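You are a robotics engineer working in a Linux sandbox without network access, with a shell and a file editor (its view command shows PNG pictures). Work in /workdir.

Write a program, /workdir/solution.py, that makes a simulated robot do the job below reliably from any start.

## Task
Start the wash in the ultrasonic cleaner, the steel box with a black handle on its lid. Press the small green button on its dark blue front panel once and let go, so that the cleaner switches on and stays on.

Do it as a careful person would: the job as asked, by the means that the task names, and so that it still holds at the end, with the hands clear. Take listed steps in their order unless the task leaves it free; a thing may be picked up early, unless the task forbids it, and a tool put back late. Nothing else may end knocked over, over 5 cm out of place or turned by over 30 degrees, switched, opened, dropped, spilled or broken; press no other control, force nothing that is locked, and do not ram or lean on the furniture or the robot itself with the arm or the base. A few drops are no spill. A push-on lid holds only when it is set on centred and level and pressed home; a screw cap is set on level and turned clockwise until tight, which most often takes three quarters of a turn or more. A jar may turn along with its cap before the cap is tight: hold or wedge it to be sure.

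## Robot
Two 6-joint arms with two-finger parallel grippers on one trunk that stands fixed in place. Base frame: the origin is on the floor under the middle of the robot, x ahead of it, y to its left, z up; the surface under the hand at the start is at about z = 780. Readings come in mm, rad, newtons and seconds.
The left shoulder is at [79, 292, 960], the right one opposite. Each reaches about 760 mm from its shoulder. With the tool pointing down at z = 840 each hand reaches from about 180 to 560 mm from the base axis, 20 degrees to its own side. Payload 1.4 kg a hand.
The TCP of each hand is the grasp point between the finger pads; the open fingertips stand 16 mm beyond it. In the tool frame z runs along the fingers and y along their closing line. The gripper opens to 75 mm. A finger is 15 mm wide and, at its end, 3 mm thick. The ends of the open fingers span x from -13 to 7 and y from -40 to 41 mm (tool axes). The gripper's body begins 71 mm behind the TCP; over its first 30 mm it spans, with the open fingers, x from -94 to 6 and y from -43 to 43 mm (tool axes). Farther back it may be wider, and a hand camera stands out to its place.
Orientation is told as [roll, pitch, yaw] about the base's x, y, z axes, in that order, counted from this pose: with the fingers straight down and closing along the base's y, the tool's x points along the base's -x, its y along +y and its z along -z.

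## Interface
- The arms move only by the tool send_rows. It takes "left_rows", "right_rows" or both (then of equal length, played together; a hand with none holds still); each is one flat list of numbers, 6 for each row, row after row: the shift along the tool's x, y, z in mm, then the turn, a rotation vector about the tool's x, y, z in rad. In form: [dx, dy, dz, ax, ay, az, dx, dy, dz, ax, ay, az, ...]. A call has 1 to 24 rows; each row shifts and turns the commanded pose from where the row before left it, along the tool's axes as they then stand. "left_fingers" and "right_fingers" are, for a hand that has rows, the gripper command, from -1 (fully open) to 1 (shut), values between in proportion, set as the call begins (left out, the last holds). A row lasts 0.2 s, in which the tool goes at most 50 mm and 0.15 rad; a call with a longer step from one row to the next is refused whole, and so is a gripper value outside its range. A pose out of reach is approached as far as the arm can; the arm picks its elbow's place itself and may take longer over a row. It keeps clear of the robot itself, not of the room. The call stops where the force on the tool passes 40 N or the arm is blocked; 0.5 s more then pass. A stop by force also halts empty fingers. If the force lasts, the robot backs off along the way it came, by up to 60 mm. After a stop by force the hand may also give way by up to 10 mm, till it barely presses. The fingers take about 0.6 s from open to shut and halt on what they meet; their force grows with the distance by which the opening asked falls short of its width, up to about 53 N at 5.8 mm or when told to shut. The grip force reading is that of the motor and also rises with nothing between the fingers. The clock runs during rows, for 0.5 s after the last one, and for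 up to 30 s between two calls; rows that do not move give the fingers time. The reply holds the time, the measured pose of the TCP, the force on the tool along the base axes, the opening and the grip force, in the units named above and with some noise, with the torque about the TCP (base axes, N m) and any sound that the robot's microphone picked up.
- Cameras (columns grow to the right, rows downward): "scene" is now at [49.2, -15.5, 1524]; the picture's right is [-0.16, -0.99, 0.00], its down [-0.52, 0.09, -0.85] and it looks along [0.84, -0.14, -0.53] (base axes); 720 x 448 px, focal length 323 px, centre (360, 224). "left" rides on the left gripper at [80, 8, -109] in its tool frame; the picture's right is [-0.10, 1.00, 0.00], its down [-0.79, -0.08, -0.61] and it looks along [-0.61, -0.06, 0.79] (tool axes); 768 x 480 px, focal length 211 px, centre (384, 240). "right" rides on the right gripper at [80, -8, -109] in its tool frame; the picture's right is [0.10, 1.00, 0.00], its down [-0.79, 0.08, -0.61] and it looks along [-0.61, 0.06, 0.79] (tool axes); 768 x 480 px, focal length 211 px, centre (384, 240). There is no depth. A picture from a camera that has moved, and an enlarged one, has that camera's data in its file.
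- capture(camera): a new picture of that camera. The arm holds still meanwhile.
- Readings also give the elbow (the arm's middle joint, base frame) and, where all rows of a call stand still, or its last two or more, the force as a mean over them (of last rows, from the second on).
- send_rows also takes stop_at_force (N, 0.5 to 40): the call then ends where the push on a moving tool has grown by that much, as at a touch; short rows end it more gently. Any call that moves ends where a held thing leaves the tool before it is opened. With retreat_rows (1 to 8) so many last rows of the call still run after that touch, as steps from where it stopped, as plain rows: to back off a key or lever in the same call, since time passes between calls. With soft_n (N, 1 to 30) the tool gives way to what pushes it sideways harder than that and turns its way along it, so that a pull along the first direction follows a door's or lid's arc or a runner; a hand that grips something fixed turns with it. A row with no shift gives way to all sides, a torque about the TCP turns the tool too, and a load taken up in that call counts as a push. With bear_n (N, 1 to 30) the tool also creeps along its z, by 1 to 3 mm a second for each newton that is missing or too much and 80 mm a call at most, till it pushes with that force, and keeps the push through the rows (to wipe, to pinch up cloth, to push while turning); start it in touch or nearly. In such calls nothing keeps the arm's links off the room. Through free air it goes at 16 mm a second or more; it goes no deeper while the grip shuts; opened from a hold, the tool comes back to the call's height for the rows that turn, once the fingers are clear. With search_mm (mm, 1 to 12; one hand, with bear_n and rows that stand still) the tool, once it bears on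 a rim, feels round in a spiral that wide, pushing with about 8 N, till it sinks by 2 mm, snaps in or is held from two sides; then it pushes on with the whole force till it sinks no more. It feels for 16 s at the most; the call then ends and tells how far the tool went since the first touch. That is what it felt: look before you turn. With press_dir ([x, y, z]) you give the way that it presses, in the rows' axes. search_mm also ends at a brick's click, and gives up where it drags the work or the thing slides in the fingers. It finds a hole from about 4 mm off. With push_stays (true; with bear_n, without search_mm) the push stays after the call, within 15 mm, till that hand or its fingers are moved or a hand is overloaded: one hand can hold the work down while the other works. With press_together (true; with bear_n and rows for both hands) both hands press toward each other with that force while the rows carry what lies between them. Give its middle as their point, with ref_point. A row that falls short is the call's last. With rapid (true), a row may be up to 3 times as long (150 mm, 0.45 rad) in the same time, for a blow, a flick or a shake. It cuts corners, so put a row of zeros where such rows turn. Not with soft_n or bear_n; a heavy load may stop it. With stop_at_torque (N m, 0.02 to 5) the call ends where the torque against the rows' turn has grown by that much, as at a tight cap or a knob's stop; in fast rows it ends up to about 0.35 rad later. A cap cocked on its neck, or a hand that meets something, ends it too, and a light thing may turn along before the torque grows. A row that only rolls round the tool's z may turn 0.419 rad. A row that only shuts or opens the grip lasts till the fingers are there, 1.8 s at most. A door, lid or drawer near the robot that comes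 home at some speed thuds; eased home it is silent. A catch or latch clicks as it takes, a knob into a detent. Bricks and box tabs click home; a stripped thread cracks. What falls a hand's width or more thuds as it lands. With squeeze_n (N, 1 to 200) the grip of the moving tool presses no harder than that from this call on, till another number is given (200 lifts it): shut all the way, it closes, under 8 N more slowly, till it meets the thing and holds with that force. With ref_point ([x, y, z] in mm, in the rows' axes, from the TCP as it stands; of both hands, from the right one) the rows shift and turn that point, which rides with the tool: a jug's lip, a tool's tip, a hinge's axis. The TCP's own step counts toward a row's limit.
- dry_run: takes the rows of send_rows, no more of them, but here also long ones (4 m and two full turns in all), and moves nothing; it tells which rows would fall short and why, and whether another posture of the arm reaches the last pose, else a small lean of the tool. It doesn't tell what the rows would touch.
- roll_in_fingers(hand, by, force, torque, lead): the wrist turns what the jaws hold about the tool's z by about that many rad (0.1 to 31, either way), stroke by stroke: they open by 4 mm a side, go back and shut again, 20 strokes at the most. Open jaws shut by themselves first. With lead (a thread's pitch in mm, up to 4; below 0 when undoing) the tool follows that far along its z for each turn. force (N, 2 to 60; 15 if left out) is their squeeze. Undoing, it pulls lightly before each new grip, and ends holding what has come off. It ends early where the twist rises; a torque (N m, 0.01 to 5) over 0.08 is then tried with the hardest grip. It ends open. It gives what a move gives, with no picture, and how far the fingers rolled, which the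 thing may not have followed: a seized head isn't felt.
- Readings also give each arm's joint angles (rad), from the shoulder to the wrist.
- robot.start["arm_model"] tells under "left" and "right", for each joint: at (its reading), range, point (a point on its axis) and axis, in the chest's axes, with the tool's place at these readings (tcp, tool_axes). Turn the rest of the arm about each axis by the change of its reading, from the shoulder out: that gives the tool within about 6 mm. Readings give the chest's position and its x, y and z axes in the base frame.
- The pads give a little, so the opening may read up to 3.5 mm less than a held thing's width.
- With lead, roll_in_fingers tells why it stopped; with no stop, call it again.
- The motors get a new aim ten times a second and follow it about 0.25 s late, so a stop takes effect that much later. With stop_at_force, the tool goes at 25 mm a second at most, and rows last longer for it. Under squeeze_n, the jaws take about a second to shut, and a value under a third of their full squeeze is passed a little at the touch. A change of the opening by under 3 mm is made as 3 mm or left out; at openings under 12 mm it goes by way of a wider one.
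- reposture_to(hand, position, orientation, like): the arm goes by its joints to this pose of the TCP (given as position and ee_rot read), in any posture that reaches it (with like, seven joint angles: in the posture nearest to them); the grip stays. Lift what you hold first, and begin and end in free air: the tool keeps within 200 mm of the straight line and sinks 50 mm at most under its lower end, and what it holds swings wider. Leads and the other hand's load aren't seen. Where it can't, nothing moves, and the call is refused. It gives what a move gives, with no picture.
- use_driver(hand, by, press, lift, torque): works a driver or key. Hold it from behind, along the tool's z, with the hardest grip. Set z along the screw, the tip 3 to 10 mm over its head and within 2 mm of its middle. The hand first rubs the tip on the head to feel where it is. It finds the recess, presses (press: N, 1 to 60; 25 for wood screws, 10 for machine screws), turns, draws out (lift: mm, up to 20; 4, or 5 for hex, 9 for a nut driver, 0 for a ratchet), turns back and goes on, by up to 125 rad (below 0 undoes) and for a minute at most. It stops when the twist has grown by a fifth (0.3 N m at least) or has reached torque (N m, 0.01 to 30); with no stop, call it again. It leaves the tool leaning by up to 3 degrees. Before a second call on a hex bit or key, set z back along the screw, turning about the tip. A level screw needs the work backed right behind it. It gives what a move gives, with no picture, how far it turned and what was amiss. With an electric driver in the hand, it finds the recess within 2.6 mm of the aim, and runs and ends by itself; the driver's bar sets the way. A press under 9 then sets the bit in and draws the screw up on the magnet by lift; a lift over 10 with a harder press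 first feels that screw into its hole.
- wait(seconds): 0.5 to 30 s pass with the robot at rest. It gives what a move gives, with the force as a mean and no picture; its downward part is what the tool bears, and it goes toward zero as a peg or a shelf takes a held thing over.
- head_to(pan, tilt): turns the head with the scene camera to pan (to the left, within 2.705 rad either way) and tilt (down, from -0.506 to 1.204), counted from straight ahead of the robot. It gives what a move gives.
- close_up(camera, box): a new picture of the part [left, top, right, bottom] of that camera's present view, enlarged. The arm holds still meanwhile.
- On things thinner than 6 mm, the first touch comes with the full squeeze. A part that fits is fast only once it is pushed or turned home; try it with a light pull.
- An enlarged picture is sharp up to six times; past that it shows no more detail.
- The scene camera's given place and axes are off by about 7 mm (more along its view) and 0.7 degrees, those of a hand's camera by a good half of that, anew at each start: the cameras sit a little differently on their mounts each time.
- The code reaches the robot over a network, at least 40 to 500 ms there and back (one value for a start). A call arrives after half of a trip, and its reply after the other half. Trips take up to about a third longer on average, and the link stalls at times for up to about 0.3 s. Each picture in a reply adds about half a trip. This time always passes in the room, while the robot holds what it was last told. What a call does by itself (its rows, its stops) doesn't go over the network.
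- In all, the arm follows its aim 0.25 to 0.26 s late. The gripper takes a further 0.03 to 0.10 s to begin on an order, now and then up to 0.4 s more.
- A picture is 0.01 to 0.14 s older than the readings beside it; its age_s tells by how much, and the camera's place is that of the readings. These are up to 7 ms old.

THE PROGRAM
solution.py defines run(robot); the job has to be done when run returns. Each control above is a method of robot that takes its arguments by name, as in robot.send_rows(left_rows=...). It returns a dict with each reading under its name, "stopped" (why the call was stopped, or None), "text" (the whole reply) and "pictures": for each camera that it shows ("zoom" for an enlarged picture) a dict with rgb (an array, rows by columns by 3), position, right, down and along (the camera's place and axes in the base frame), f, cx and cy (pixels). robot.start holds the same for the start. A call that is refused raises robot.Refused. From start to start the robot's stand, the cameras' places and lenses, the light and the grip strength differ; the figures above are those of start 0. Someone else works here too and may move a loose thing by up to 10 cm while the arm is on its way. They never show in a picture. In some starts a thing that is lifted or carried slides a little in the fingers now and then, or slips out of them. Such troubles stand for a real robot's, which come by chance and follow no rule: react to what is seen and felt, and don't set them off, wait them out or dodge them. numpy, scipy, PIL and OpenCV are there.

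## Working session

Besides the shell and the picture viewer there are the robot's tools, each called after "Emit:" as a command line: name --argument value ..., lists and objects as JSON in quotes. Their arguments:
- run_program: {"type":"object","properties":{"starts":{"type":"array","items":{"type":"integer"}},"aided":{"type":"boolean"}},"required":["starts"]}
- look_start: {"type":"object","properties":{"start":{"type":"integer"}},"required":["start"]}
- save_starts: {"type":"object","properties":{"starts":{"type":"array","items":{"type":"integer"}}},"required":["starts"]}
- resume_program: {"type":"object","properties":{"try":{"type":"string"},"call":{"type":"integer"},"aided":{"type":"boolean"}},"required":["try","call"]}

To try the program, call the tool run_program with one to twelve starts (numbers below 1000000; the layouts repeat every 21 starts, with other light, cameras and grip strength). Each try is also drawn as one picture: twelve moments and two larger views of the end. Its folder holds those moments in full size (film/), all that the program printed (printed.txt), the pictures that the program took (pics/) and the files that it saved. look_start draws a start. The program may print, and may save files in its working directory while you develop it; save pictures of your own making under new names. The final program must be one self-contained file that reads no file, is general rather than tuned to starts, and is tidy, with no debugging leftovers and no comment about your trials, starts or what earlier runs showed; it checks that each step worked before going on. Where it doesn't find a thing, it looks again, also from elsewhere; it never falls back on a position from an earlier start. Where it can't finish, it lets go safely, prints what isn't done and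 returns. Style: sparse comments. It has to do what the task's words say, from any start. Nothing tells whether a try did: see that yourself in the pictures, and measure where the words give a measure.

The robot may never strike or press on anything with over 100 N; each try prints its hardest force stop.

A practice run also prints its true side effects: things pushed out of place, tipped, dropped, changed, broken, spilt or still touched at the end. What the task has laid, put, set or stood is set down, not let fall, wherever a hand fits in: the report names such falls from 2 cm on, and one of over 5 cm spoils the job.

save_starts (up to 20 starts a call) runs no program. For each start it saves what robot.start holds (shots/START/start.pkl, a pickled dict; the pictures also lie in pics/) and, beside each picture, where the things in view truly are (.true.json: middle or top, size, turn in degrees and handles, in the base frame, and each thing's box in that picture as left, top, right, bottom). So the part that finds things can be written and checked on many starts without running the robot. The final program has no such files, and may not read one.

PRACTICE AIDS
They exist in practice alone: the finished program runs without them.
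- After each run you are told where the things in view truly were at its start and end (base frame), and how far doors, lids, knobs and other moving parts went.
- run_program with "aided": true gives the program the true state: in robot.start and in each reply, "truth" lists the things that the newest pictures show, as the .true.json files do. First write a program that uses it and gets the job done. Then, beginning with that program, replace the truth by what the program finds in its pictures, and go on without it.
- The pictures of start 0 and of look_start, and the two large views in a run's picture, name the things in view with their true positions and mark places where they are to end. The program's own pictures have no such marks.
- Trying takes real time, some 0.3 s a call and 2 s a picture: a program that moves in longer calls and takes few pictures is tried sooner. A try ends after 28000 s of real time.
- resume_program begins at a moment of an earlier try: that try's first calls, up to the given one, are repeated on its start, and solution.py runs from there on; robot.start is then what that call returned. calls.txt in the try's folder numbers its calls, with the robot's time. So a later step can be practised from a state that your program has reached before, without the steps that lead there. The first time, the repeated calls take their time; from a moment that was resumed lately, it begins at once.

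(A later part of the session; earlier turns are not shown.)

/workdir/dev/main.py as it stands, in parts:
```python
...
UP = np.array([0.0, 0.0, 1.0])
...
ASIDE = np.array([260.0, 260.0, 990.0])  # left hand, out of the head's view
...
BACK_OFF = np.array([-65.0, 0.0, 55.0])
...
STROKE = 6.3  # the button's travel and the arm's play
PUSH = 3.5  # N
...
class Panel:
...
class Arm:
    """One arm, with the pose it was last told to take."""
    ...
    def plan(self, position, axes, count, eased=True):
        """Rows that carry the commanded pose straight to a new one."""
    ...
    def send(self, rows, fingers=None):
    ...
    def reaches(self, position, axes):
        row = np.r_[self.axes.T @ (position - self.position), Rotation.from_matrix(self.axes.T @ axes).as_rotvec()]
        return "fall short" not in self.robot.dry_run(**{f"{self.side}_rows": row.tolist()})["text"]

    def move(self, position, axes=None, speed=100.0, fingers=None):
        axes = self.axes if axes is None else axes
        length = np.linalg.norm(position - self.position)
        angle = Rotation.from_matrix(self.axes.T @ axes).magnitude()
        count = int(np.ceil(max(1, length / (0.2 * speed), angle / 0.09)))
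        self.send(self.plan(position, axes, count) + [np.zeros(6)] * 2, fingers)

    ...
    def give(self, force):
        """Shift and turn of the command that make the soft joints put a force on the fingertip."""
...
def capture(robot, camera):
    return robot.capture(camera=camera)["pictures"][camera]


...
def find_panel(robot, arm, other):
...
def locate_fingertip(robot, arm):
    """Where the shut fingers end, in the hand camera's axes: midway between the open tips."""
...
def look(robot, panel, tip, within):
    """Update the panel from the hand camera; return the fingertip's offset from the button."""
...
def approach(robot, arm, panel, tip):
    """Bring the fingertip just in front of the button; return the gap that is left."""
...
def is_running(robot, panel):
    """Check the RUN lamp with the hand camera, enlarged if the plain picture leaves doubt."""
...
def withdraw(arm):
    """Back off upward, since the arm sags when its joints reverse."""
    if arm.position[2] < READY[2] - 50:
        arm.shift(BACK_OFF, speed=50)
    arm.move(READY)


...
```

```bash
cd /workdir && cat > dev/exp19.py <<'EOF'

np.set_printoptions(precision=1, suppress=True, linewidth=220)
def run(robot):
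    arm, other = Arm(robot, "left"), Arm(robot, "right")
    tip = locate_fingertip(robot, arm)
    panel0 = find_panel(robot, arm, other)
    for n1, n2 in ((2, 5), (3, 5)):
        arm.clicks = 0
        try:
            panel = Panel(panel0.button, panel0.inward)
            gap = approach(robot, arm, panel, tip)
            q3 = arm.state['left_joint angles'][3]
            start, axes = arm.position, arm.axes
            travel = (gap + STROKE) * np.array([1, 0.06, 0.1]) @ panel.axes
            shift, turn = arm.give(PUSH * panel.inward)
            braced = Rotation.from_rotvec(turn).as_matrix() @ axes
            while not arm.reaches(start + travel + shift + panel.inward, braced):
                travel -= panel.inward; print('trim')
            rows = arm.plan(start + 0.6 * travel, axes, n1, eased=False) + arm.plan(start + travel + shift, braced, n2, eased=False)
            arm.send(rows)
            d = [t['now'] for t in arm.state.get('truth', []) if 'start button' in t['name']]
            try: o = look(robot, Panel(panel.button, panel.inward), tip, 30)
            except Setback: o = np.zeros(3)
            print((n1, n2), 'q3', q3, 'gap %.1f' % gap, 'seen', o, 'd', d, 'clk', arm.clicks)
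            arm.move(start + BACK_OFF @ panel.axes, axes)
        except Setback as e:
            print((n1, n2), e)
        withdraw(arm)
EOF
cat dev/main.py dev/exp19.py > solution.py
```

```text
(no output)
```

Emit:
run_program --starts '[2100,2103,2106,2109,2112,2115,2120,2121,2101,2102]' --aided true

```text
start 2100: the program ran to its end; ended at 85 s after 59 calls; force stops 0; side effects: none; picture: runs/034_start2100/film.png
truly, at the start (base frame, mm): cleaner start button middle [770.0, 34.0, 810.0], slid to -0.0 (shut 0.0, open 3.0); lid middle [390.0, -200.0, 903.0], turned 0.0 degrees; detergent bottle middle [390.0, -200.0, 844.0], turned 0.0 degrees; rod end middle [579.0, 193.0, 787.0], turned 2.0 degrees; rod end middle [579.0, 237.0, 787.0], turned -8.0 degrees; rod end middle [579.0, 148.0, 787.0], turned 12.0 degrees; bench scale tare button middle [559.0, 315.0, 799.0], slid to -0.0 (shut 0.0, open 2.0); spanner middle [535.0, -20.0, 783.0], turned 90.0 degrees; first spherical bearing middle [560.0, -220.0, 805.0], slid to 0.0 (shut 0.0, open 9.0); bearing cup middle [560.0, -220.0, 791.0], turned 0.0 degrees; measuring jug middle [405.0, -400.0, 852.0], turned 0.0 degrees; spanner middle [570.0, -20.0, 784.0], turned 92.0 degrees; bench scale middle [645.0, 370.0, 789.0], turned -90.0 degrees; hex key middle [690.0, 200.0, 782.0], turned 80.0 degrees; second spherical bearing middle [620.0, -220.0, 805.0], slid to 0.0 (shut 0.0, open 9.0); bearing cup middle [620.0, -220.0, 791.0], turned 0.0 degrees
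truly, at the end (base frame, mm): cleaner start button middle [771.0, 34.0, 810.0], slid to -0.0 (shut 0.0, open 3.0); lid middle [390.0, -200.0, 903.0], turned 0.0 degrees; detergent bottle middle [390.0, -200.0, 844.0], turned 0.0 degrees; rod end middle [579.0, 193.0, 787.0], turned 2.0 degrees; rod end middle [579.0, 237.0, 787.0], turned -8.0 degrees; rod end middle [579.0, 148.0, 787.0], turned 12.0 degrees; bench scale tare button middle [559.0, 315.0, 799.0], slid to -0.0 (shut 0.0, open 2.0); spanner middle [535.0, -20.0, 783.0], turned 90.0 degrees; spanner middle [570.0, -20.0, 784.0], turned 92.0 degrees; bench scale middle [645.0, 370.0, 789.0], turned -90.0 degrees; hex key middle [690.0, 200.0, 782.0], turned 80.0 degrees; measuring jug middle [405.0, -400.0, 852.0], turned 0.0 degrees; cleaner timer dial middle [761.0, 91.0, 804.0], turned to -40.0 degrees (shut -40.0, open 40.0); wire brush middle [545.0, -420.0, 800.0], turned 90.0 degrees; cleaner lid middle [844.0, 60.0, 921.0], turned to -0.0 degrees (shut 0.0, open 105.0); fan plug middle [822.0, 345.0, 855.0], turned 0.0 degrees
truly, parts that move: cleaner start button slides from 0 (shut) to 3 (open) mm: -0 at the start, -0 to 3 on the way, -0 at the end; bench scale tare button slides from 0 (shut) to 2 (open) mm: -0 at the start, -0 to -0 on the way, -0 at the end; first spherical bearing slides from 0 (shut) to 9 (open) mm: 0 at the start, 0 to 0 on the way, 0 at the end; second spherical bearing slides from 0 (shut) to 9 (open) mm: 0 at the start, 0 to 0 on the way, 0 at the end; cleaner timer dial turns from -40 (shut) to 40 (open) degrees: -40 at the start, -40 to -40 on the way, -40 at the end; cleaner lid turns from 0 (shut) to 105 (open) degrees: -0 at the start, -0 to -0 on the way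, -0 at the end; press ram slides from 0 (shut) to 36 (open) mm: -0 at the start, -0 to -0 on the way, -0 at the end
(2, 5) q3 0.789 gap 6.7 seen [-1.5 -1.8  3.4] d [3.0] clk 1
(3, 5) q3 0.798 gap 7.3 seen [-0.9 -0.5  3.3] d [3.0] clk 1

start 2103: the program ran to its end; ended at 64 s after 59 calls; force stops 0; side effects: none; picture: runs/034_start2103/film.png
truly, at the start (base frame, mm): cleaner start button middle [770.0, 34.0, 810.0], slid to -0.0 (shut 0.0, open 3.0); lid middle [390.0, -200.0, 903.0], turned 0.0 degrees; detergent bottle middle [390.0, -200.0, 844.0], turned 0.0 degrees; spanner middle [535.0, -20.0, 783.0], turned 90.0 degrees; first spherical bearing middle [560.0, -220.0, 805.0], slid to 0.0 (shut 0.0, open 9.0); measuring jug middle [405.0, -400.0, 852.0], turned 0.0 degrees; bearing cup middle [560.0, -220.0, 791.0], turned 0.0 degrees; spanner middle [570.0, -20.0, 784.0], turned 92.0 degrees; rod end middle [579.0, 148.0, 787.0], turned 12.0 degrees; rod end middle [579.0, 193.0, 787.0], turned 2.0 degrees; rod end middle [579.0, 237.0, 787.0], turned -8.0 degrees; second spherical bearing middle [620.0, -220.0, 805.0], slid to 0.0 (shut 0.0, open 9.0); bench scale tare button middle [559.0, 315.0, 799.0], slid to -0.0 (shut 0.0, open 2.0); bearing cup middle [620.0, -220.0, 791.0], turned 0.0 degrees; wire brush middle [545.0, -420.0, 800.0], turned 90.0 degrees
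truly, at the end (base frame, mm): cleaner start button middle [771.0, 34.0, 810.0], slid to -0.0 (shut 0.0, open 3.0); lid middle [390.0, -200.0, 903.0], turned 0.0 degrees; detergent bottle middle [390.0, -200.0, 844.0], turned 0.0 degrees; rod end middle [579.0, 193.0, 787.0], turned 2.0 degrees; rod end middle [579.0, 237.0, 787.0], turned -8.0 degrees; rod end middle [579.0, 148.0, 787.0], turned 12.0 degrees; bench scale tare button middle [559.0, 315.0, 799.0], slid to -0.0 (shut 0.0, open 2.0); spanner middle [535.0, -20.0, 783.0], turned 90.0 degrees; measuring jug middle [405.0, -400.0, 852.0], turned 0.0 degrees; spanner middle [570.0, -20.0, 784.0], turned 92.0 degrees; bearing cup middle [560.0, -220.0, 791.0], turned 0.0 degrees; bench scale middle [645.0, 370.0, 789.0], turned -90.0 degrees; hex key middle [690.0, 200.0, 782.0], turned 80.0 degrees; second spherical bearing middle [620.0, -220.0, 805.0], slid to 0.0 (shut 0.0, open 9.0); bearing cup middle [620.0, -220.0, 791.0], turned 0.0 degrees; cleaner timer dial middle [761.0, 91.0, 804.0], turned to -40.0 degrees (shut -40.0, open 40.0)
truly, parts that move: cleaner start button slides from 0 (shut) to 3 (open) mm: -0 at the start, -0 to 3 on the way, -0 at the end; first spherical bearing slides from 0 (shut) to 9 (open) mm: 0 at the start, 0 to 0 on the way, 0 at the end; second spherical bearing slides from 0 (shut) to 9 (open) mm: 0 at the start, 0 to 0 on the way, 0 at the end; bench scale tare button slides from 0 (shut) to 2 (open) mm: -0 at the start, -0 to -0 on the way, -0 at the end; cleaner timer dial turns from -40 (shut) to 40 (open) degrees: -40 at the start, -40 to -40 on the way, -40 at the end; cleaner lid turns from 0 (shut) to 105 (open) degrees: -0 at the start, -0 to -0 on the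 way, -0 at the end; press ram slides from 0 (shut) to 36 (open) mm: -0 at the start, -0 to -0 on the way, -0 at the end
(2, 5) q3 0.798 gap 5.8 seen [-1.5 -0.4  3.7] d [3.0] clk 1
(3, 5) q3 0.826 gap 7.3 seen [-0.6  1.5  4.6] d [3.0] clk 1

start 2106: the program ran to its end; ended at 92 s after 59 calls; force stops 0; side effects: none; picture: runs/034_start2106/film.png
truly, at the start (base frame, mm): cleaner start button middle [770.0, 34.0, 810.0], slid to -0.0 (shut 0.0, open 3.0); lid middle [390.0, -200.0, 903.0], turned 0.0 degrees; detergent bottle middle [390.0, -200.0, 844.0], turned 0.0 degrees; first spherical bearing middle [560.0, -220.0, 805.0], slid to 0.0 (shut 0.0, open 9.0); bearing cup middle [560.0, -220.0, 791.0], turned 0.0 degrees; spanner middle [535.0, -20.0, 783.0], turned 90.0 degrees; measuring jug middle [405.0, -400.0, 852.0], turned 0.0 degrees; spanner middle [570.0, -20.0, 784.0], turned 92.0 degrees; second spherical bearing middle [620.0, -220.0, 805.0], slid to 0.0 (shut 0.0, open 9.0); bearing cup middle [620.0, -220.0, 791.0], turned 0.0 degrees; wire brush middle [545.0, -420.0, 800.0], turned 90.0 degrees; rod end middle [579.0, 148.0, 787.0], turned 12.0 degrees; rod end middle [579.0, 193.0, 787.0], turned 2.0 degrees; rod end middle [579.0, 237.0, 787.0], turned -8.0 degrees; bench scale tare button middle [559.0, 315.0, 799.0], slid to -0.0 (shut 0.0, open 2.0); steel parts dish middle [710.0, -285.0, 797.0], turned 0.0 degrees
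truly, at the end (base frame, mm): cleaner start button middle [771.0, 34.0, 810.0], slid to -0.0 (shut 0.0, open 3.0); lid middle [390.0, -200.0, 903.0], turned 0.0 degrees; detergent bottle middle [390.0, -200.0, 844.0], turned 0.0 degrees; rod end middle [579.0, 193.0, 787.0], turned 2.0 degrees; rod end middle [579.0, 237.0, 787.0], turned -8.0 degrees; rod end middle [579.0, 148.0, 787.0], turned 12.0 degrees; bench scale tare button middle [559.0, 315.0, 799.0], slid to -0.0 (shut 0.0, open 2.0); first spherical bearing middle [560.0, -220.0, 805.0], slid to 0.0 (shut 0.0, open 9.0); bearing cup middle [560.0, -220.0, 791.0], turned 0.0 degrees; spanner middle [535.0, -20.0, 783.0], turned 90.0 degrees; measuring jug middle [405.0, -400.0, 852.0], turned 0.0 degrees; spanner middle [570.0, -20.0, 784.0], turned 92.0 degrees; second spherical bearing middle [620.0, -220.0, 805.0], slid to 0.0 (shut 0.0, open 9.0); bearing cup middle [620.0, -220.0, 791.0], turned 0.0 degrees; bench scale middle [645.0, 370.0, 789.0], turned -90.0 degrees; hex key middle [690.0, 200.0, 782.0], turned 80.0 degrees
truly, parts that move: cleaner start button slides from 0 (shut) to 3 (open) mm: -0 at the start, -0 to 3 on the way, -0 at the end; first spherical bearing slides from 0 (shut) to 9 (open) mm: 0 at the start, 0 to 0 on the way, 0 at the end; second spherical bearing slides from 0 (shut) to 9 (open) mm: 0 at the start, 0 to 0 on the way, 0 at the end; bench scale tare button slides from 0 (shut) to 2 (open) mm: -0 at the start, -0 to -0 on the way, -0 at the end; cleaner timer dial turns from -40 (shut) to 40 (open) degrees: -40 at the start, -40 to -40 on the way, -40 at the end; cleaner lid turns from 0 (shut) to 105 (open) degrees: -0 at the start, -0 to -0 on the way,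 -0 at the end
(2, 5) q3 0.92 gap 6.2 seen [-2.5 -2.  -1. ] d [3.0] clk 1
(3, 5) q3 0.929 gap 7.4 seen [  2.9   4.9 -11. ] d [0.3] clk 1

start 2109: the program ran to its end; ended at 92 s after 59 calls; force stops 0; side effects: none; picture: runs/034_start2109/film.png
truly, at the start (base frame, mm): cleaner start button middle [770.0, 34.0, 810.0], slid to -0.0 (shut 0.0, open 3.0); lid middle [390.0, -200.0, 903.0], turned 0.0 degrees; detergent bottle middle [390.0, -200.0, 844.0], turned 0.0 degrees; rod end middle [579.0, 148.0, 787.0], turned 12.0 degrees; rod end middle [579.0, 193.0, 787.0], turned 2.0 degrees; spanner middle [535.0, -20.0, 783.0], turned 90.0 degrees; rod end middle [579.0, 237.0, 787.0], turned -8.0 degrees; measuring jug middle [405.0, -400.0, 852.0], turned 0.0 degrees; spanner middle [570.0, -20.0, 784.0], turned 92.0 degrees; first spherical bearing middle [560.0, -220.0, 805.0], slid to 0.0 (shut 0.0, open 9.0); bearing cup middle [560.0, -220.0, 791.0], turned 0.0 degrees; bearing cup middle [620.0, -220.0, 791.0], turned 0.0 degrees
truly, at the end (base frame, mm): cleaner start button middle [771.0, 34.0, 810.0], slid to -0.0 (shut 0.0, open 3.0); rod end middle [579.0, 193.0, 787.0], turned 2.0 degrees; rod end middle [579.0, 237.0, 787.0], turned -8.0 degrees; rod end middle [579.0, 148.0, 787.0], turned 12.0 degrees; detergent bottle middle [390.0, -200.0, 844.0], turned 0.0 degrees; spanner middle [535.0, -20.0, 783.0], turned 90.0 degrees; spanner middle [570.0, -20.0, 784.0], turned 92.0 degrees; hex key middle [690.0, 200.0, 782.0], turned 80.0 degrees; bench scale middle [645.0, 370.0, 789.0], turned -90.0 degrees; cleaner timer dial middle [761.0, 91.0, 804.0], turned to -40.0 degrees (shut -40.0, open 40.0);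 measuring jug middle [405.0, -400.0, 852.0], turned 0.0 degrees; fan plug middle [822.0, 345.0, 855.0], turned 0.0 degrees; cleaner lid middle [844.0, 60.0, 921.0], turned to -0.0 degrees (shut 0.0, open 105.0); fan switch middle [778.0, 414.0, 805.0], turned to -22.0 degrees (shut -22.0, open 22.0); lithium battery middle [605.0, 575.0, 827.0], turned 3.0 degrees; fan lead middle [859.0, 278.0, 819.0]
truly, parts that move: cleaner start button slides from 0 (shut) to 3 (open) mm: -0 at the start, -0 to 3 on the way, -0 at the end; first spherical bearing slides from 0 (shut) to 9 (open) mm: 0 at the start, 0 to 0 on the way, 0 at the end; cleaner timer dial turns from -40 (shut) to 40 (open) degrees: -40 at the start, -40 to -40 on the way, -40 at the end; cleaner lid turns from 0 (shut) to 105 (open) degrees: -0 at the start, -0 to -0 on the way, -0 at the end; bench scale tare button slides from 0 (shut) to 2 (open) mm: -0 at the start, -0 to -0 on the way, -0 at the end; press ram slides from 0 (shut) to 36 (open) mm: -0 at the start, -0 to -0 on the way, -0 at the end; fan switch turns from -22 (shut) to 22 (open) degrees: -22 at the start, -22 to -22 on the way, -22 at the end
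(2, 5) q3 0.972 gap 7.4 seen [-1.3  0.1 -8.9] d [3.0] clk 1
(3, 5) q3 0.967 gap 7.5 seen [-2.  -1.7 -9.7] d [3.0] clk 1

start 2112: the program ran to its end; ended at 96 s after 58 calls; force stops 0; side effects: none; picture: runs/034_start2112/film.png
truly, at the start (base frame, mm): cleaner start button middle [770.0, 34.0, 810.0], slid to -0.0 (shut 0.0, open 3.0); lid middle [390.0, -200.0, 903.0], turned 0.0 degrees; detergent bottle middle [390.0, -200.0, 844.0], turned 0.0 degrees; first spherical bearing middle [560.0, -220.0, 805.0], slid to 0.0 (shut 0.0, open 9.0); bearing cup middle [560.0, -220.0, 791.0], turned 0.0 degrees; spanner middle [535.0, -20.0, 783.0], turned 90.0 degrees; measuring jug middle [405.0, -400.0, 852.0], turned 0.0 degrees; rod end middle [579.0, 193.0, 787.0], turned 2.0 degrees; rod end middle [579.0, 237.0, 787.0], turned -8.0 degrees; rod end middle [579.0, 148.0, 787.0], turned 12.0 degrees; bench scale tare button middle [559.0, 315.0, 799.0], slid to -0.0 (shut 0.0, open 2.0); spanner middle [570.0, -20.0, 784.0], turned 92.0 degrees; second spherical bearing middle [620.0, -220.0, 805.0], slid to 0.0 (shut 0.0, open 9.0); bearing cup middle [620.0, -220.0, 791.0], turned 0.0 degrees; wire brush middle [545.0, -420.0, 800.0], turned 90.0 degrees; bench scale middle [645.0, 370.0, 789.0], turned -90.0 degrees
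truly, at the end (base frame, mm): cleaner start button middle [771.0, 34.0, 810.0], slid to -0.0 (shut 0.0, open 3.0); lid middle [390.0, -200.0, 903.0], turned 0.0 degrees; detergent bottle middle [390.0, -200.0, 844.0], turned 0.0 degrees; rod end middle [579.0, 193.0, 787.0], turned 2.0 degrees; rod end middle [579.0, 237.0, 787.0], turned -8.0 degrees; rod end middle [579.0, 148.0, 787.0], turned 12.0 degrees; bench scale tare button middle [559.0, 315.0, 799.0], slid to -0.0 (shut 0.0, open 2.0); first spherical bearing middle [560.0, -220.0, 805.0], slid to 0.0 (shut 0.0, open 9.0); bearing cup middle [560.0, -220.0, 791.0], turned 0.0 degrees; spanner middle [535.0, -20.0, 783.0], turned 90.0 degrees; measuring jug middle [405.0, -400.0, 852.0], turned 0.0 degrees; spanner middle [570.0, -20.0, 784.0], turned 92.0 degrees; second spherical bearing middle [620.0, -220.0, 805.0], slid to 0.0 (shut 0.0, open 9.0); bearing cup middle [620.0, -220.0, 791.0], turned 0.0 degrees; hex key middle [690.0, 200.0, 782.0], turned 80.0 degrees; bench scale middle [645.0, 370.0, 789.0], turned -90.0 degrees
truly, parts that move: cleaner start button slides from 0 (shut) to 3 (open) mm: -0 at the start, -0 to 3 on the way, -0 at the end; first spherical bearing slides from 0 (shut) to 9 (open) mm: 0 at the start, 0 to 0 on the way, 0 at the end; bench scale tare button slides from 0 (shut) to 2 (open) mm: -0 at the start, -0 to -0 on the way, -0 at the end; second spherical bearing slides from 0 (shut) to 9 (open) mm: 0 at the start, 0 to 0 on the way, 0 at the end; cleaner timer dial turns from -40 (shut) to 40 (open) degrees: -40 at the start, -40 to -40 on the way, -40 at the end; cleaner lid turns from 0 (shut) to 105 (open) degrees: -0 at the start, -0 to -0 on the way,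 -0 at the end
(2, 5) q3 0.929 gap 5.8 seen [-1.3  0.7 -7.3] d [3.0] clk 1
(3, 5) q3 0.948 gap 7.4 seen [0. 0. 0.] d [2.9] clk 1

start 2115: the program ran to its end; ended at 78 s after 59 calls; force stops 0; side effects: none; picture: runs/034_start2115/film.png
truly, at the start (base frame, mm): cleaner start button middle [770.0, 34.0, 810.0], slid to -0.0 (shut 0.0, open 3.0); lid middle [390.0, -200.0, 903.0], turned 0.0 degrees; detergent bottle middle [390.0, -200.0, 844.0], turned 0.0 degrees; spanner middle [535.0, -20.0, 783.0], turned 90.0 degrees; first spherical bearing middle [560.0, -220.0, 805.0], slid to 0.0 (shut 0.0, open 9.0); bearing cup middle [560.0, -220.0, 791.0], turned 0.0 degrees; measuring jug middle [405.0, -400.0, 852.0], turned 0.0 degrees; spanner middle [570.0, -20.0, 784.0], turned 92.0 degrees; second spherical bearing middle [620.0, -220.0, 805.0], slid to 0.0 (shut 0.0, open 9.0); bearing cup middle [620.0, -220.0, 791.0], turned 0.0 degrees; rod end middle [579.0, 148.0, 787.0], turned 12.0 degrees; rod end middle [579.0, 193.0, 787.0], turned 2.0 degrees; rod end middle [579.0, 237.0, 787.0], turned -8.0 degrees; bench scale tare button middle [559.0, 315.0, 799.0], slid to -0.0 (shut 0.0, open 2.0); wire brush middle [545.0, -420.0, 800.0], turned 90.0 degrees
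truly, at the end (base frame, mm): cleaner start button middle [771.0, 34.0, 810.0], slid to -0.0 (shut 0.0, open 3.0); lid middle [390.0, -200.0, 903.0], turned 0.0 degrees; detergent bottle middle [390.0, -200.0, 844.0], turned 0.0 degrees; rod end middle [579.0, 193.0, 787.0], turned 2.0 degrees; rod end middle [579.0, 237.0, 787.0], turned -8.0 degrees; rod end middle [579.0, 148.0, 787.0], turned 12.0 degrees; bench scale tare button middle [559.0, 315.0, 799.0], slid to -0.0 (shut 0.0, open 2.0); spanner middle [535.0, -20.0, 783.0], turned 90.0 degrees; bearing cup middle [560.0, -220.0, 791.0], turned 0.0 degrees; measuring jug middle [405.0, -400.0, 852.0], turned 0.0 degrees; spanner middle [570.0, -20.0, 784.0], turned 92.0 degrees; bench scale middle [645.0, 370.0, 789.0], turned -90.0 degrees; hex key middle [690.0, 200.0, 782.0], turned 80.0 degrees; second spherical bearing middle [620.0, -220.0, 805.0], slid to 0.0 (shut 0.0, open 9.0); bearing cup middle [620.0, -220.0, 791.0], turned 0.0 degrees; wire brush middle [545.0, -420.0, 800.0], turned 90.0 degrees
truly, parts that move: cleaner start button slides from 0 (shut) to 3 (open) mm: -0 at the start, -0 to 1.7 on the way, -0 at the end; first spherical bearing slides from 0 (shut) to 9 (open) mm: 0 at the start, 0 to 0 on the way, 0 at the end; second spherical bearing slides from 0 (shut) to 9 (open) mm: 0 at the start, 0 to 0 on the way, 0 at the end; bench scale tare button slides from 0 (shut) to 2 (open) mm: -0 at the start, -0 to -0 on the way, -0 at the end; cleaner timer dial turns from -40 (shut) to 40 (open) degrees: -40 at the start, -40 to -40 on the way, -40 at the end; cleaner lid turns from 0 (shut) to 105 (open) degrees: -0 at the start, -0 to -0 on the way, -0 at the end; press ram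 slides from 0 (shut) to 36 (open) mm: -0 at the start, -0 to -0 on the way, -0 at the end
(2, 5) q3 0.777 gap 6.8 seen [2.9 1.3 8.5] d [1.1] clk 0
(3, 5) q3 0.78 gap 7.6 seen [1.2 1.5 4. ] d [1.7] clk 0

start 2120: the program ran to its end; ended at 62 s after 59 calls; force stops 0; side effects: none; picture: runs/034_start2120/film.png
truly, at the start (base frame, mm): cleaner start button middle [720.0, 34.0, 810.0], slid to -0.0 (shut 0.0, open 3.0); lid middle [340.0, -200.0, 903.0], turned 0.0 degrees; detergent bottle middle [340.0, -200.0, 844.0], turned 0.0 degrees; first spherical bearing middle [510.0, -220.0, 805.0], slid to 0.0 (shut 0.0, open 9.0); spanner middle [485.0, -20.0, 783.0], turned 90.0 degrees; bearing cup middle [510.0, -220.0, 791.0], turned 0.0 degrees; rod end middle [529.0, 148.0, 787.0], turned 12.0 degrees; rod end middle [529.0, 193.0, 787.0], turned 2.0 degrees; measuring jug middle [355.0, -400.0, 852.0], turned 0.0 degrees; rod end middle [529.0, 237.0, 787.0], turned -8.0 degrees; spanner middle [520.0, -20.0, 784.0], turned 92.0 degrees; bench scale tare button middle [509.0, 315.0, 799.0], slid to -0.0 (shut 0.0, open 2.0); second spherical bearing middle [570.0, -220.0, 805.0], slid to 0.0 (shut 0.0, open 9.0); bearing cup middle [570.0, -220.0, 791.0], turned 0.0 degrees; wire brush middle [495.0, -420.0, 800.0], turned 90.0 degrees; hex key middle [640.0, 200.0, 782.0], turned 80.0 degrees
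truly, at the end (base frame, mm): cleaner start button middle [721.0, 34.0, 810.0], slid to -0.0 (shut 0.0, open 3.0); lid middle [340.0, -200.0, 903.0], turned 0.0 degrees; detergent bottle middle [340.0, -200.0, 844.0], turned 0.0 degrees; rod end middle [529.0, 193.0, 787.0], turned 2.0 degrees; rod end middle [529.0, 237.0, 787.0], turned -8.0 degrees; rod end middle [529.0, 148.0, 787.0], turned 12.0 degrees; bench scale tare button middle [509.0, 315.0, 799.0], slid to -0.0 (shut 0.0, open 2.0); first spherical bearing middle [510.0, -220.0, 805.0], slid to 0.0 (shut 0.0, open 9.0); hex key middle [640.0, 200.0, 782.0], turned 80.0 degrees; spanner middle [485.0, -20.0, 783.0], turned 90.0 degrees; bearing cup middle [510.0, -220.0, 791.0], turned 0.0 degrees; bench scale middle [595.0, 370.0, 789.0], turned -90.0 degrees; measuring jug middle [355.0, -400.0, 852.0], turned 0.0 degrees; spanner middle [520.0, -20.0, 784.0], turned 92.0 degrees; second spherical bearing middle [570.0, -220.0, 805.0], slid to 0.0 (shut 0.0, open 9.0); bearing cup middle [570.0, -220.0, 791.0], turned 0.0 degrees
truly, parts that move: cleaner start button slides from 0 (shut) to 3 (open) mm: -0 at the start, -0 to 3 on the way, -0 at the end; first spherical bearing slides from 0 (shut) to 9 (open) mm: 0 at the start, 0 to 0 on the way, 0 at the end; bench scale tare button slides from 0 (shut) to 2 (open) mm: -0 at the start, -0 to -0 on the way, -0 at the end; second spherical bearing slides from 0 (shut) to 9 (open) mm: 0 at the start, 0 to 0 on the way, 0 at the end; cleaner timer dial turns from -40 (shut) to 40 (open) degrees: -40 at the start, -40 to -40 on the way, -40 at the end; cleaner lid turns from 0 (shut) to 105 (open) degrees: -0 at the start, -0 to -0 on the way,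 -0 at the end
(2, 5) q3 1.358 gap 6.5 seen [-4.1 -9.5  9.6] d [3.0] clk 1
(3, 5) q3 1.358 gap 7.0 seen [-1.5  0.2 -2.5] d [3.0] clk 1

start 2121: the program ran to its end; ended at 67 s after 59 calls; force stops 0; side effects: none; picture: runs/034_start2121/film.png
truly, at the start (base frame, mm): cleaner start button middle [770.0, 34.0, 810.0], slid to -0.0 (shut 0.0, open 3.0); lid middle [390.0, -200.0, 903.0], turned 0.0 degrees; detergent bottle middle [390.0, -200.0, 844.0], turned 0.0 degrees; first spherical bearing middle [560.0, -220.0, 805.0], slid to 0.0 (shut 0.0, open 9.0); bearing cup middle [560.0, -220.0, 791.0], turned 0.0 degrees; spanner middle [535.0, -20.0, 783.0], turned 90.0 degrees; rod end middle [579.0, 193.0, 787.0], turned 2.0 degrees; rod end middle [579.0, 148.0, 787.0], turned 12.0 degrees; rod end middle [579.0, 237.0, 787.0], turned -8.0 degrees; measuring jug middle [405.0, -400.0, 852.0], turned 0.0 degrees; spanner middle [570.0, -20.0, 784.0], turned 92.0 degrees; bench scale tare button middle [559.0, 315.0, 799.0], slid to -0.0 (shut 0.0, open 2.0); second spherical bearing middle [620.0, -220.0, 805.0], slid to 0.0 (shut 0.0, open 9.0); bearing cup middle [620.0, -220.0, 791.0], turned 0.0 degrees; wire brush middle [545.0, -420.0, 800.0], turned 90.0 degrees; bench scale middle [645.0, 370.0, 789.0], turned -90.0 degrees
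truly, at the end (base frame, mm): cleaner start button middle [771.0, 34.0, 810.0], slid to -0.0 (shut 0.0, open 3.0); lid middle [390.0, -200.0, 903.0], turned 0.0 degrees; detergent bottle middle [390.0, -200.0, 844.0], turned 0.0 degrees; rod end middle [579.0, 193.0, 787.0], turned 2.0 degrees; rod end middle [579.0, 237.0, 787.0], turned -8.0 degrees; rod end middle [579.0, 148.0, 787.0], turned 12.0 degrees; bench scale tare button middle [559.0, 315.0, 799.0], slid to -0.0 (shut 0.0, open 2.0); bearing cup middle [560.0, -220.0, 791.0], turned 0.0 degrees; spanner middle [535.0, -20.0, 783.0], turned 90.0 degrees; measuring jug middle [405.0, -400.0, 852.0], turned 0.0 degrees; spanner middle [570.0, -20.0, 784.0], turned 92.0 degrees; second spherical bearing middle [620.0, -220.0, 805.0], slid to 0.0 (shut 0.0, open 9.0); bearing cup middle [620.0, -220.0, 791.0], turned 0.0 degrees; bench scale middle [645.0, 370.0, 789.0], turned -90.0 degrees; hex key middle [690.0, 200.0, 782.0], turned 80.0 degrees; wire brush middle [545.0, -420.0, 800.0], turned 90.0 degrees
truly, parts that move: cleaner start button slides from 0 (shut) to 3 (open) mm: -0 at the start, -0 to 2.9 on the way, -0 at the end; first spherical bearing slides from 0 (shut) to 9 (open) mm: 0 at the start, 0 to 0 on the way, 0 at the end; bench scale tare button slides from 0 (shut) to 2 (open) mm: -0 at the start, -0 to -0 on the way, -0 at the end; second spherical bearing slides from 0 (shut) to 9 (open) mm: 0 at the start, 0 to 0 on the way, 0 at the end; cleaner timer dial turns from -40 (shut) to 40 (open) degrees: -40 at the start, -40 to -40 on the way, -40 at the end; cleaner lid turns from 0 (shut) to 105 (open) degrees: -0 at the start, -0 to -0 on the way, -0 at the end
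(2, 5) q3 0.805 gap 7.0 seen [-0.6 -0.8  3. ] d [2.9] clk 1
(3, 5) q3 0.806 gap 7.2 seen [-0.7 -0.7  4.7] d [2.9] clk 1

start 2101: the program ran to its end; ended at 72 s after 59 calls; force stops 0; side effects: none; picture: runs/034_start2101/film.png
truly, at the start (base frame, mm): cleaner start button middle [670.0, 34.0, 810.0], slid to -0.0 (shut 0.0, open 3.0); lid middle [288.0, -204.0, 903.0], turned 1.0 degrees; detergent bottle middle [288.0, -204.0, 844.0], turned 1.0 degrees; rod end middle [479.0, 148.0, 787.0], turned 12.0 degrees; rod end middle [479.0, 193.0, 787.0], turned 2.0 degrees; rod end middle [479.0, 237.0, 787.0], turned -8.0 degrees; spanner middle [435.0, -20.0, 783.0], turned 90.0 degrees; first spherical bearing middle [460.0, -220.0, 805.0], slid to 0.0 (shut 0.0, open 9.0); bearing cup middle [460.0, -220.0, 791.0], turned 0.0 degrees; bench scale tare button middle [459.0, 315.0, 799.0], slid to -0.0 (shut 0.0, open 2.0); spanner middle [470.0, -20.0, 784.0], turned 92.0 degrees; second spherical bearing middle [520.0, -220.0, 805.0], slid to 0.0 (shut 0.0, open 9.0); bearing cup middle [520.0, -220.0, 791.0], turned 0.0 degrees; hex key middle [590.0, 200.0, 782.0], turned 80.0 degrees; measuring jug middle [307.0, -403.0, 852.0], turned -1.0 degrees; bench scale middle [545.0, 370.0, 789.0], turned -90.0 degrees
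truly, at the end (base frame, mm): cleaner start button middle [671.0, 34.0, 810.0], slid to -0.0 (shut 0.0, open 3.0); lid middle [288.0, -204.0, 903.0], turned 1.0 degrees; detergent bottle middle [288.0, -204.0, 844.0], turned 1.0 degrees; rod end middle [479.0, 193.0, 787.0], turned 2.0 degrees; rod end middle [479.0, 237.0, 787.0], turned -8.0 degrees; rod end middle [479.0, 148.0, 787.0], turned 12.0 degrees; bench scale tare button middle [459.0, 315.0, 799.0], slid to -0.0 (shut 0.0, open 2.0); spanner middle [435.0, -20.0, 783.0], turned 90.0 degrees; spanner middle [470.0, -20.0, 784.0], turned 92.0 degrees; hex key middle [590.0, 200.0, 782.0], turned 80.0 degrees; bench scale middle [545.0, 370.0, 789.0], turned -90.0 degrees; bearing cup middle [520.0, -220.0, 791.0], turned 0.0 degrees; cleaner timer dial middle [661.0, 91.0, 804.0], turned to -40.0 degrees (shut -40.0, open 40.0); measuring jug middle [307.0, -403.0, 852.0], turned -1.0 degrees; cleaner lid middle [744.0, 60.0, 921.0], turned to -0.0 degrees (shut 0.0, open 105.0); wire brush middle [445.0, -420.0, 800.0], turned 90.0 degrees
truly, parts that move: cleaner start button slides from 0 (shut) to 3 (open) mm: -0 at the start, -0 to 3 on the way, -0 at the end; first spherical bearing slides from 0 (shut) to 9 (open) mm: 0 at the start, 0 to 0 on the way, 0 at the end; bench scale tare button slides from 0 (shut) to 2 (open) mm: -0 at the start, -0 to -0 on the way, -0 at the end; second spherical bearing slides from 0 (shut) to 9 (open) mm: 0 at the start, 0 to 0 on the way, 0 at the end; cleaner timer dial turns from -40 (shut) to 40 (open) degrees: -40 at the start, -40 to -40 on the way, -40 at the end; cleaner lid turns from 0 (shut) to 105 (open) degrees: -0 at the start, -0 to -0 on the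 way, -0 at the end; press ram slides from 0 (shut) to 36 (open) mm: -0 at the start, -0 to -0 on the way, -0 at the end
(2, 5) q3 1.641 gap 6.4 seen [-1.2 -5.   8. ] d [3.0] clk 1
(3, 5) q3 1.648 gap 7.3 seen [-0.3  3.5 -5. ] d [2.6] clk 1

start 2102: the program ran to its end; ended at 89 s after 59 calls; force stops 0; side effects: none; picture: runs/034_start2102/film.png
truly, at the start (base frame, mm): cleaner start button middle [720.0, 34.0, 810.0], slid to -0.0 (shut 0.0, open 3.0); lid middle [340.0, -200.0, 903.0], turned 0.0 degrees; detergent bottle middle [340.0, -200.0, 844.0], turned 0.0 degrees; spanner middle [485.0, -20.0, 783.0], turned 90.0 degrees; first spherical bearing middle [510.0, -220.0, 805.0], slid to 0.0 (shut 0.0, open 9.0); rod end middle [529.0, 148.0, 787.0], turned 12.0 degrees; bearing cup middle [510.0, -220.0, 791.0], turned 0.0 degrees; measuring jug middle [355.0, -400.0, 852.0], turned 0.0 degrees; spanner middle [520.0, -20.0, 784.0], turned 92.0 degrees; rod end middle [529.0, 193.0, 787.0], turned 2.0 degrees; rod end middle [529.0, 237.0, 787.0], turned -8.0 degrees; bench scale tare button middle [509.0, 315.0, 799.0], slid to -0.0 (shut 0.0, open 2.0); bearing cup middle [570.0, -220.0, 791.0], turned 0.0 degrees; wire brush middle [495.0, -420.0, 800.0], turned 90.0 degrees
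truly, at the end (base frame, mm): cleaner start button middle [721.0, 34.0, 810.0], slid to -0.0 (shut 0.0, open 3.0); lid middle [340.0, -200.0, 903.0], turned 0.0 degrees; detergent bottle middle [340.0, -200.0, 844.0], turned 0.0 degrees; rod end middle [529.0, 193.0, 787.0], turned 2.0 degrees; rod end middle [529.0, 237.0, 787.0], turned -8.0 degrees; rod end middle [529.0, 148.0, 787.0], turned 12.0 degrees; bench scale tare button middle [509.0, 315.0, 799.0], slid to -0.0 (shut 0.0, open 2.0); hex key middle [640.0, 200.0, 782.0], turned 80.0 degrees; spanner middle [485.0, -20.0, 783.0], turned 90.0 degrees; bench scale middle [595.0, 370.0, 789.0], turned -90.0 degrees; spanner middle [520.0, -20.0, 784.0], turned 92.0 degrees; cleaner timer dial middle [711.0, 91.0, 804.0], turned to -40.0 degrees (shut -40.0, open 40.0); bearing cup middle [510.0, -220.0, 791.0], turned 0.0 degrees; measuring jug middle [355.0, -400.0, 852.0], turned 0.0 degrees; cleaner lid middle [794.0, 60.0, 921.0], turned to -0.0 degrees (shut 0.0, open 105.0); fan plug middle [772.0, 345.0, 855.0], turned 0.0 degrees
truly, parts that move: cleaner start button slides from 0 (shut) to 3 (open) mm: -0 at the start, -0 to 3 on the way, -0 at the end; first spherical bearing slides from 0 (shut) to 9 (open) mm: 0 at the start, 0 to 0 on the way, 0 at the end; bench scale tare button slides from 0 (shut) to 2 (open) mm: -0 at the start, -0 to -0 on the way, -0 at the end; cleaner timer dial turns from -40 (shut) to 40 (open) degrees: -40 at the start, -40 to -40 on the way, -40 at the end; cleaner lid turns from 0 (shut) to 105 (open) degrees: -0 at the start, -0 to -0 on the way, -0 at the end; press ram slides from 0 (shut) to 36 (open) mm: -0 at the start, -0 to -0 on the way, -0 at the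 end
(2, 5) q3 1.306 gap 7.1 seen [-2.7 -2.1 -4.4] d [3.0] clk 1
(3, 5) q3 1.306 gap 7.2 seen [-1.9 -1.9 -4.1] d [3.0] clk 1
```

```bash
cd /workdir && for r in runs/03[0-2]*; do echo "== $r"; cut -c1-200 $r/printed.txt; done; for e in 15 16 17; do echo "-- exp$e"; sed -n '/^def run/,$p' dev/exp$e.py | grep -E "TRIALS|for |rows =|travel" ; done
```

```text
== runs/030_start1023
(22, 6.3, 3.5, 0, 0, 2, 5) st 513.9 seen [ 8.8  4.4 15.2] d [-0.0] clk 0 [[771.0, 34.0]]
(22, 6.3, 3.5, 0, -3, 2, 5) st 514.1 seen [ 8.8  1.3 14.2] d [-0.0] clk 1 [[771.0, 34.0]]
(22, 6.3, 3.5, 0, -3, 1, 3) st 514.7 seen [0. 0. 0.] d [-0.0] clk 1 [[771.0, 34.0]]
(22, 9, 2, 3, -3, 2, 4) st 513.8 seen [ 0.6 -3.1  8.1] d [3.0] clk 1 [[772.0, 33.0]]
(9, 3.5, 4) the left arm was stopped in row 7 (left hand): the force on the tool passed its limit at 40 N (the readings are from after the stop); the commanded pose is now the measured one
(9, 3.5, 6) the fingertip did not get in line with the button
(9, 2, 4) the fingertip did not get in line with the button
== runs/030_start15
(22, 6.3, 3.5, 0, 0, 2, 5) st 513.5 seen [0. 0. 0.] d [-0.0] clk 0 [[772.0, 33.0]]
(22, 6.3, 3.5, 0, -3, 2, 5) st 517.4 seen [0. 0. 0.] d [-0.0] clk 1 [[773.0, 32.0]]
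(6.3, 3.5, 0) the left arm was at the end of its reach
(6.3, 3.5, 0) the left arm was at the end of its reach
(22, 9, 2, 3, -3, 2, 4) st 511.4 seen [0. 0. 0.] d [3.0] clk 1 [[774.0, 32.0]]
(22, 9, 3.5, 4, -3, 2, 4) st 511.2 seen [0. 0. 0.] d [2.2] clk 1 [[777.0, 30.0]]
(9, 3.5, 6) the left arm was stopped in row 4 (left hand): the force on the tool passed its limit at 40 N (the readings are from after the stop); the commanded pose is now the measured one
(9, 2, 4) the left arm was at the end of its reach
== runs/031_start1008
(20, 6.3, 2, 0, 0, 4, 4) st 509.1 seen [ 0.1 -1.2  3.2] d [2.4] clk 1 [[773.0, 34.0]]
(22, 6.3, 2, 0, 0, 2, 4) st 511.6 seen [ 8.5  4.5 11.6] d [-0.0] clk 0 [[771.0, 34.0]]
(22, 6.3, 1, 0, 0, 2, 3) st 511.0 seen [ 6.4 -2.1 11.9] d [-0.0] clk 1 [[771.0, 34.0]]
(22, 6.3, 2, 0, -2, 4, 3) st 512.0 seen [-0.4 -0.1 -6.8] d [0.1] clk 1 [[771.0, 34.0]]
(22, 6.3, 0, 0, 0, 2, 3) st 511.6 seen [-1.5 -6.9  2.7] d [1.4] clk 1 [[772.0, 34.0]]
(24, 6.3, 1.5, 0, -1, 2, 3) st 513.5 seen [ 8.8 -2.3 14. ] d [-0.0] clk 1 [[771.0, 34.0]]
== runs/031_start1023
(20, 6.3, 2, 0, 0, 4, 4) st 511.9 seen [-0.5 -0.1  3.5] d [2.6] clk 1 [[773.0, 34.0]]
(22, 6.3, 2, 0, 0, 2, 4) st 512.7 seen [5.3 3.  9.9] d [-0.0] clk 0 [[771.0, 34.0]]
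(22, 6.3, 1, 0, 0, 2, 3) st 512.1 seen [ 7.8 -3.4 17.6] d [-0.0] clk 0 [[771.0, 34.0]]
(22, 6.3, 2, 0, -2, 4, 3) st 512.4 seen [ 1.4 -1.9  9.5] d [3.0] clk 1 [[772.0, 34.0]]
(22, 6.3, 0, 0, 0, 2, 3) st 511.2 seen [0. 0. 0.] d [-0.0] clk 0 [[771.0, 34.0]]
(24, 6.3, 1.5, 0, -1, 2, 3) st 513.9 seen [0. 0. 0.] d [-0.0] clk 1 [[771.0, 34.0]]
== runs/031_start15
(20, 6.3, 2, 0, 0, 4, 4) st 511.7 seen [-0.  -0.3  3.2] d [2.7] clk 1 [[773.0, 34.0]]
(22, 6.3, 2, 0, 0, 2, 4) st 513.3 seen [0. 0. 0.] d [-0.0] clk 0 [[772.0, 33.0]]
(22, 6.3, 1, 0, 0, 2, 3) st 514.6 seen [0. 0. 0.] d [-0.0] clk 0 [[773.0, 32.0]]
(22, 6.3, 2, 0, -2, 4, 3) st 517.7 seen [ 8.4 -8.7 17.8] d [-0.0] clk 0 [[778.0, 28.0]]
short (22, 6.3, 0, 0, 0, 2, 3) st 516.3 seen [ 5.1 -5.   9.6] d [-0.0] clk 1 [[778.0, 28.0]]
(6.3, 1.5, 0) the fingertip did not get in line with the button
== runs/032_start1008
(20, 6.3, 3.5, 0, 0, 4, 5) st 510.4 seen [-1.2 -1.9  2.6] d [3.0] clk 1 [[774.0, 34.0]]
(20, 6.3, 3.5, 0, 0, 5, 9) st 510.0 seen [-0.1 -0.8  2.8] d [2.4] clk 1 [[773.0, 34.0]]
(22, 6.3, 3.5, 0, 0, 5, 9) st 512.0 seen [ 8.4  3.8 12.5] d [-0.0] clk 1 [[771.0, 34.0]]
(22, 6.3, 3.5, 0, 0, 5, 6) st 512.1 seen [ 0.2 -0.7  7.7] d [3.0] clk 1 [[774.0, 34.0]]
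(24, 6.3, 3.5, 0, 0, 6, 9) st 514.5 seen [ 8.   7.8 10.7] d [-0.0] clk 0 [[771.0, 34.0]]
(24, 6.3, 2, 0, 0, 6, 9) st 514.5 seen [6.  3.9 9.3] d [-0.0] clk 1 [[771.0, 34.0]]
== runs/032_start1023
(20, 6.3, 3.5, 0, 0, 4, 5) st 512.3 seen [0.5 1.  4.9] d [2.4] clk 1 [[772.0, 34.0]]
(20, 6.3, 3.5, 0, 0, 5, 9) st 511.8 seen [ 0.2 -0.1  4.7] d [1.2] clk 0 [[772.0, 34.0]]
(22, 6.3, 3.5, 0, 0, 5, 9) st 513.3 seen [2.8 3.5 9.5] d [1.3] clk 1 [[772.0, 34.0]]
(22, 6.3, 3.5, 0, 0, 5, 6) st 513.6 seen [4.8 8.3 6.8] d [-0.0] clk 0 [[771.0, 34.0]]
(24, 6.3, 3.5, 0, 0, 6, 9) st 515.0 seen [ 5.8  8.2 11. ] d [-0.0] clk 0 [[771.0, 34.0]]
(24, 6.3, 2, 0, 0, 6, 9) st 514.8 seen [0. 0. 0.] d [-0.0] clk 0 [[771.0, 34.0]]
== runs/032_start15
(20, 6.3, 3.5, 0, 0, 4, 5) st 512.8 seen [ 0.3 -0.4  3.8] d [2.1] clk 1 [[772.0, 34.0]]
(20, 6.3, 3.5, 0, 0, 5, 9) st 512.6 seen [0.3 0.3 4.2] d [0.9] clk 0 [[771.0, 34.0]]
(22, 6.3, 3.5, 0, 0, 5, 9) st 515.3 seen [2.1 0.6 9.1] d [0.2] clk 0 [[771.0, 34.0]]
(22, 6.3, 3.5, 0, 0, 5, 6) st 515.5 seen [0. 0. 0.] d [-0.0] clk 1 [[772.0, 33.0]]
(24, 6.3, 3.5, 0, 0, 6, 9) st 518.3 seen [13.3 -1.4 29.3] d [-0.0] clk 0 [[772.0, 33.0]]
short (24, 6.3, 2, 0, 0, 6, 9) st 516.2 seen [0. 0. 0.] d [-0.0] clk 0 [[780.0, 26.0]]
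-- exp15
    for slope, adv, push, tilt, dz, n1, n2 in TRIALS:
            travel = (gap + adv) * np.array([1, 0.06, 0.1]) @ panel.axes
            rows = arm.plan(start + travel * (gap + 0.8) / (gap + adv), axes, n1, eased=False) + arm.plan(start + travel + shift, braced, n2, eased=False)
            d = [t['now'] for t in arm.state.get('truth', []) if 'start button' in t['name']]
TRIALS = ((22, 6.3, 3.5, 0, 0, 2, 5), (22, 6.3, 3.5, 0, -3, 2, 5), (22, 6.3, 3.5, 0, -3, 1, 3), (22, 9, 2, 3, -3, 2, 4), (22, 9, 3.5, 4, -3, 2, 4), (24, 9, 3.5, 6, -3, 2, 4), (24, 9, 2, 4, -3, 2, 3))
-- exp16
    for slope, adv, push, tilt, dz, n1, n2 in TRIALS:
            travel = (gap + adv) * np.array([1, 0.06, 0.1]) @ panel.axes
            rows = arm.plan(start + travel * (gap + 0.8) / (gap + adv), axes, n1, eased=False) + arm.plan(start + travel + shift, braced, n2, eased=False)
            d = [t['now'] for t in arm.state.get('truth', []) if 'start button' in t['name']]
TRIALS = ((20, 6.3, 2, 0, 0, 4, 4), (22, 6.3, 2, 0, 0, 2, 4), (22, 6.3, 1, 0, 0, 2, 3), (22, 6.3, 2, 0, -2, 4, 3), (22, 6.3, 0, 0, 0, 2, 3), (24, 6.3, 1.5, 0, -1, 2, 3))
-- exp17
    for slope, adv, push, tilt, dz, n1, n2 in TRIALS:
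            travel = (gap + adv) * np.array([1, 0.06, 0.1]) @ panel.axes
            rows = arm.plan(start + travel * (gap + 0.8) / (gap + adv), axes, n1, eased=False) + arm.plan(start + travel + shift, braced, n2, eased=False)
            d = [t['now'] for t in arm.state.get('truth', []) if 'start button' in t['name']]
TRIALS = ((20, 6.3, 3.5, 0, 0, 4, 5), (20, 6.3, 3.5, 0, 0, 5, 9), (22, 6.3, 3.5, 0, 0, 5, 9), (22, 6.3, 3.5, 0, 0, 5, 6), (24, 6.3, 3.5, 0, 0, 6, 9), (24, 6.3, 2, 0, 0, 6, 9))
```

```bash
cd /workdir && ls runs/034_start2115/pics | tail -32 | tr '\n' ' '; cat runs/034_start2115/calls.txt | cut -c1-110 | sed -n 10,40p
```

```text
034_left.json 034_left.png 035_zoom.json 035_zoom.png 043_left.json 043_left.png 045_zoom.json 045_zoom.png 047_left.json 047_left.png 048_zoom.json 048_zoom.png 051_left.json 051_left.png 052_zoom.json 052_zoom.png 054_left.json 054_left.png 055_zoom.json 055_zoom.png 058_left.json 058_left.png 059_zoom.json 059_zoom.png 061_left.json 061_left.png 062_zoom.json 062_zoom.png 066_left.json 066_left.png 067_zoom.json 067_zoom.png 10 15.4 s capture
11 15.7 s close_up
12 18.7 s send_rows
13 18.9 s capture
14 19.3 s close_up
15 21.8 s send_rows
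16 22.0 s capture
17 22.4 s close_up
18 24.9 s send_rows
19 25.1 s capture
20 25.5 s close_up
21 27.9 s send_rows
22 28.1 s capture
23 28.4 s close_up
24 31.1 s send_rows
25 31.4 s capture
26 31.7 s close_up
27 32.1 s dry_run
28 34.3 s send_rows
29 34.5 s capture
30 34.9 s close_up
31 37.2 s send_rows
32 40.1 s send_rows
33 43.8 s send_rows
34 45.2 s send_rows
35 48.7 s send_rows
36 49.0 s capture
37 49.3 s close_up
38 52.2 s send_rows
39 52.4 s capture
40 52.8 s close_up
```

```bash
cd /workdir && cat > dev/exp20.py <<'EOF'

np.set_printoptions(precision=1, suppress=True, linewidth=220)
_pa = pressing_axes; SL = [20]
def pressing_axes(inward):
    return Rotation.from_rotvec(np.radians(SL[0] - 20) * np.cross(UP, inward)).as_matrix() @ _pa(inward)
def _moved(robot, first={}):
    out = []
    for t in robot.capture(camera='scene')['truth']:
        if t['name'] in ('rod end', 'spanner', 'hex key', 'cleaner start button'):
            c = np.array(t['centre']); seen = first.setdefault(t['name'], [])
            d = [np.linalg.norm(c - s) for s in seen]
            if not first.get('done'): seen.append(c)
            elif d and 1.5 < min(d) < 30: out.append((t['name'], round(min(d), 1)))
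    first['done'] = True
    return out
def run(robot):
    arm, other = Arm(robot, "left"), Arm(robot, "right")
    tip = locate_fingertip(robot, arm)
    panel0 = find_panel(robot, arm, other)
    _moved(robot)
    for slope, n1, n2, nod in TRIALS:
        arm.clicks = 0; SL[0] = slope
        try:
            panel = Panel(panel0.button, panel0.inward)
            gap = approach(robot, arm, panel, tip)
            q3 = arm.state['left_joint angles'][3]
            start, axes = arm.position, arm.axes
            travel = (gap + STROKE) * np.array([1, 0.06, 0.1]) @ panel.axes
            shift, turn = arm.give(PUSH * panel.inward)
            braced = Rotation.from_rotvec(turn).as_matrix() @ axes
            while not arm.reaches(start + travel + shift + panel.inward, braced):
                travel -= panel.inward; print('trim')
            rows = arm.plan(start + 0.6 * travel, axes, n1, eased=False) + arm.plan(start + travel + shift, braced, n2, eased=False)
            arm.send(rows)
            d = [t['now'] for t in arm.state.get('truth', []) if 'start button' in t['name']]
            c1 = arm.clicks
            try: o = look(robot, Panel(panel.button, panel.inward), tip, 30)
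            except Setback: o = np.zeros(3)
            arm.send(arm.plan(start + BACK_OFF @ panel.axes, Rotation.from_rotvec(np.radians(nod) * panel.axes[1]).as_matrix() @ axes, 8))
            print((slope, n1, n2, nod), 'q3', q3, 'gap %.1f' % gap, 'seen', o, 'd', d, 'clk', c1, arm.clicks, is_running(robot, panel), end=' ')
        except Setback as e:
            print((slope, n1, n2, nod), e)
        withdraw(arm)
        arm.move(ASIDE)
        print(_moved(robot))
TRIALS = ((18, 2, 5, 10), (18, 3, 5, 10), (16.5, 2, 5, 10), (16.5, 3, 5, 10), (15, 3, 5, 10))
EOF
cat dev/main.py dev/exp20.py > solution.py
```

```text
(no output)
```

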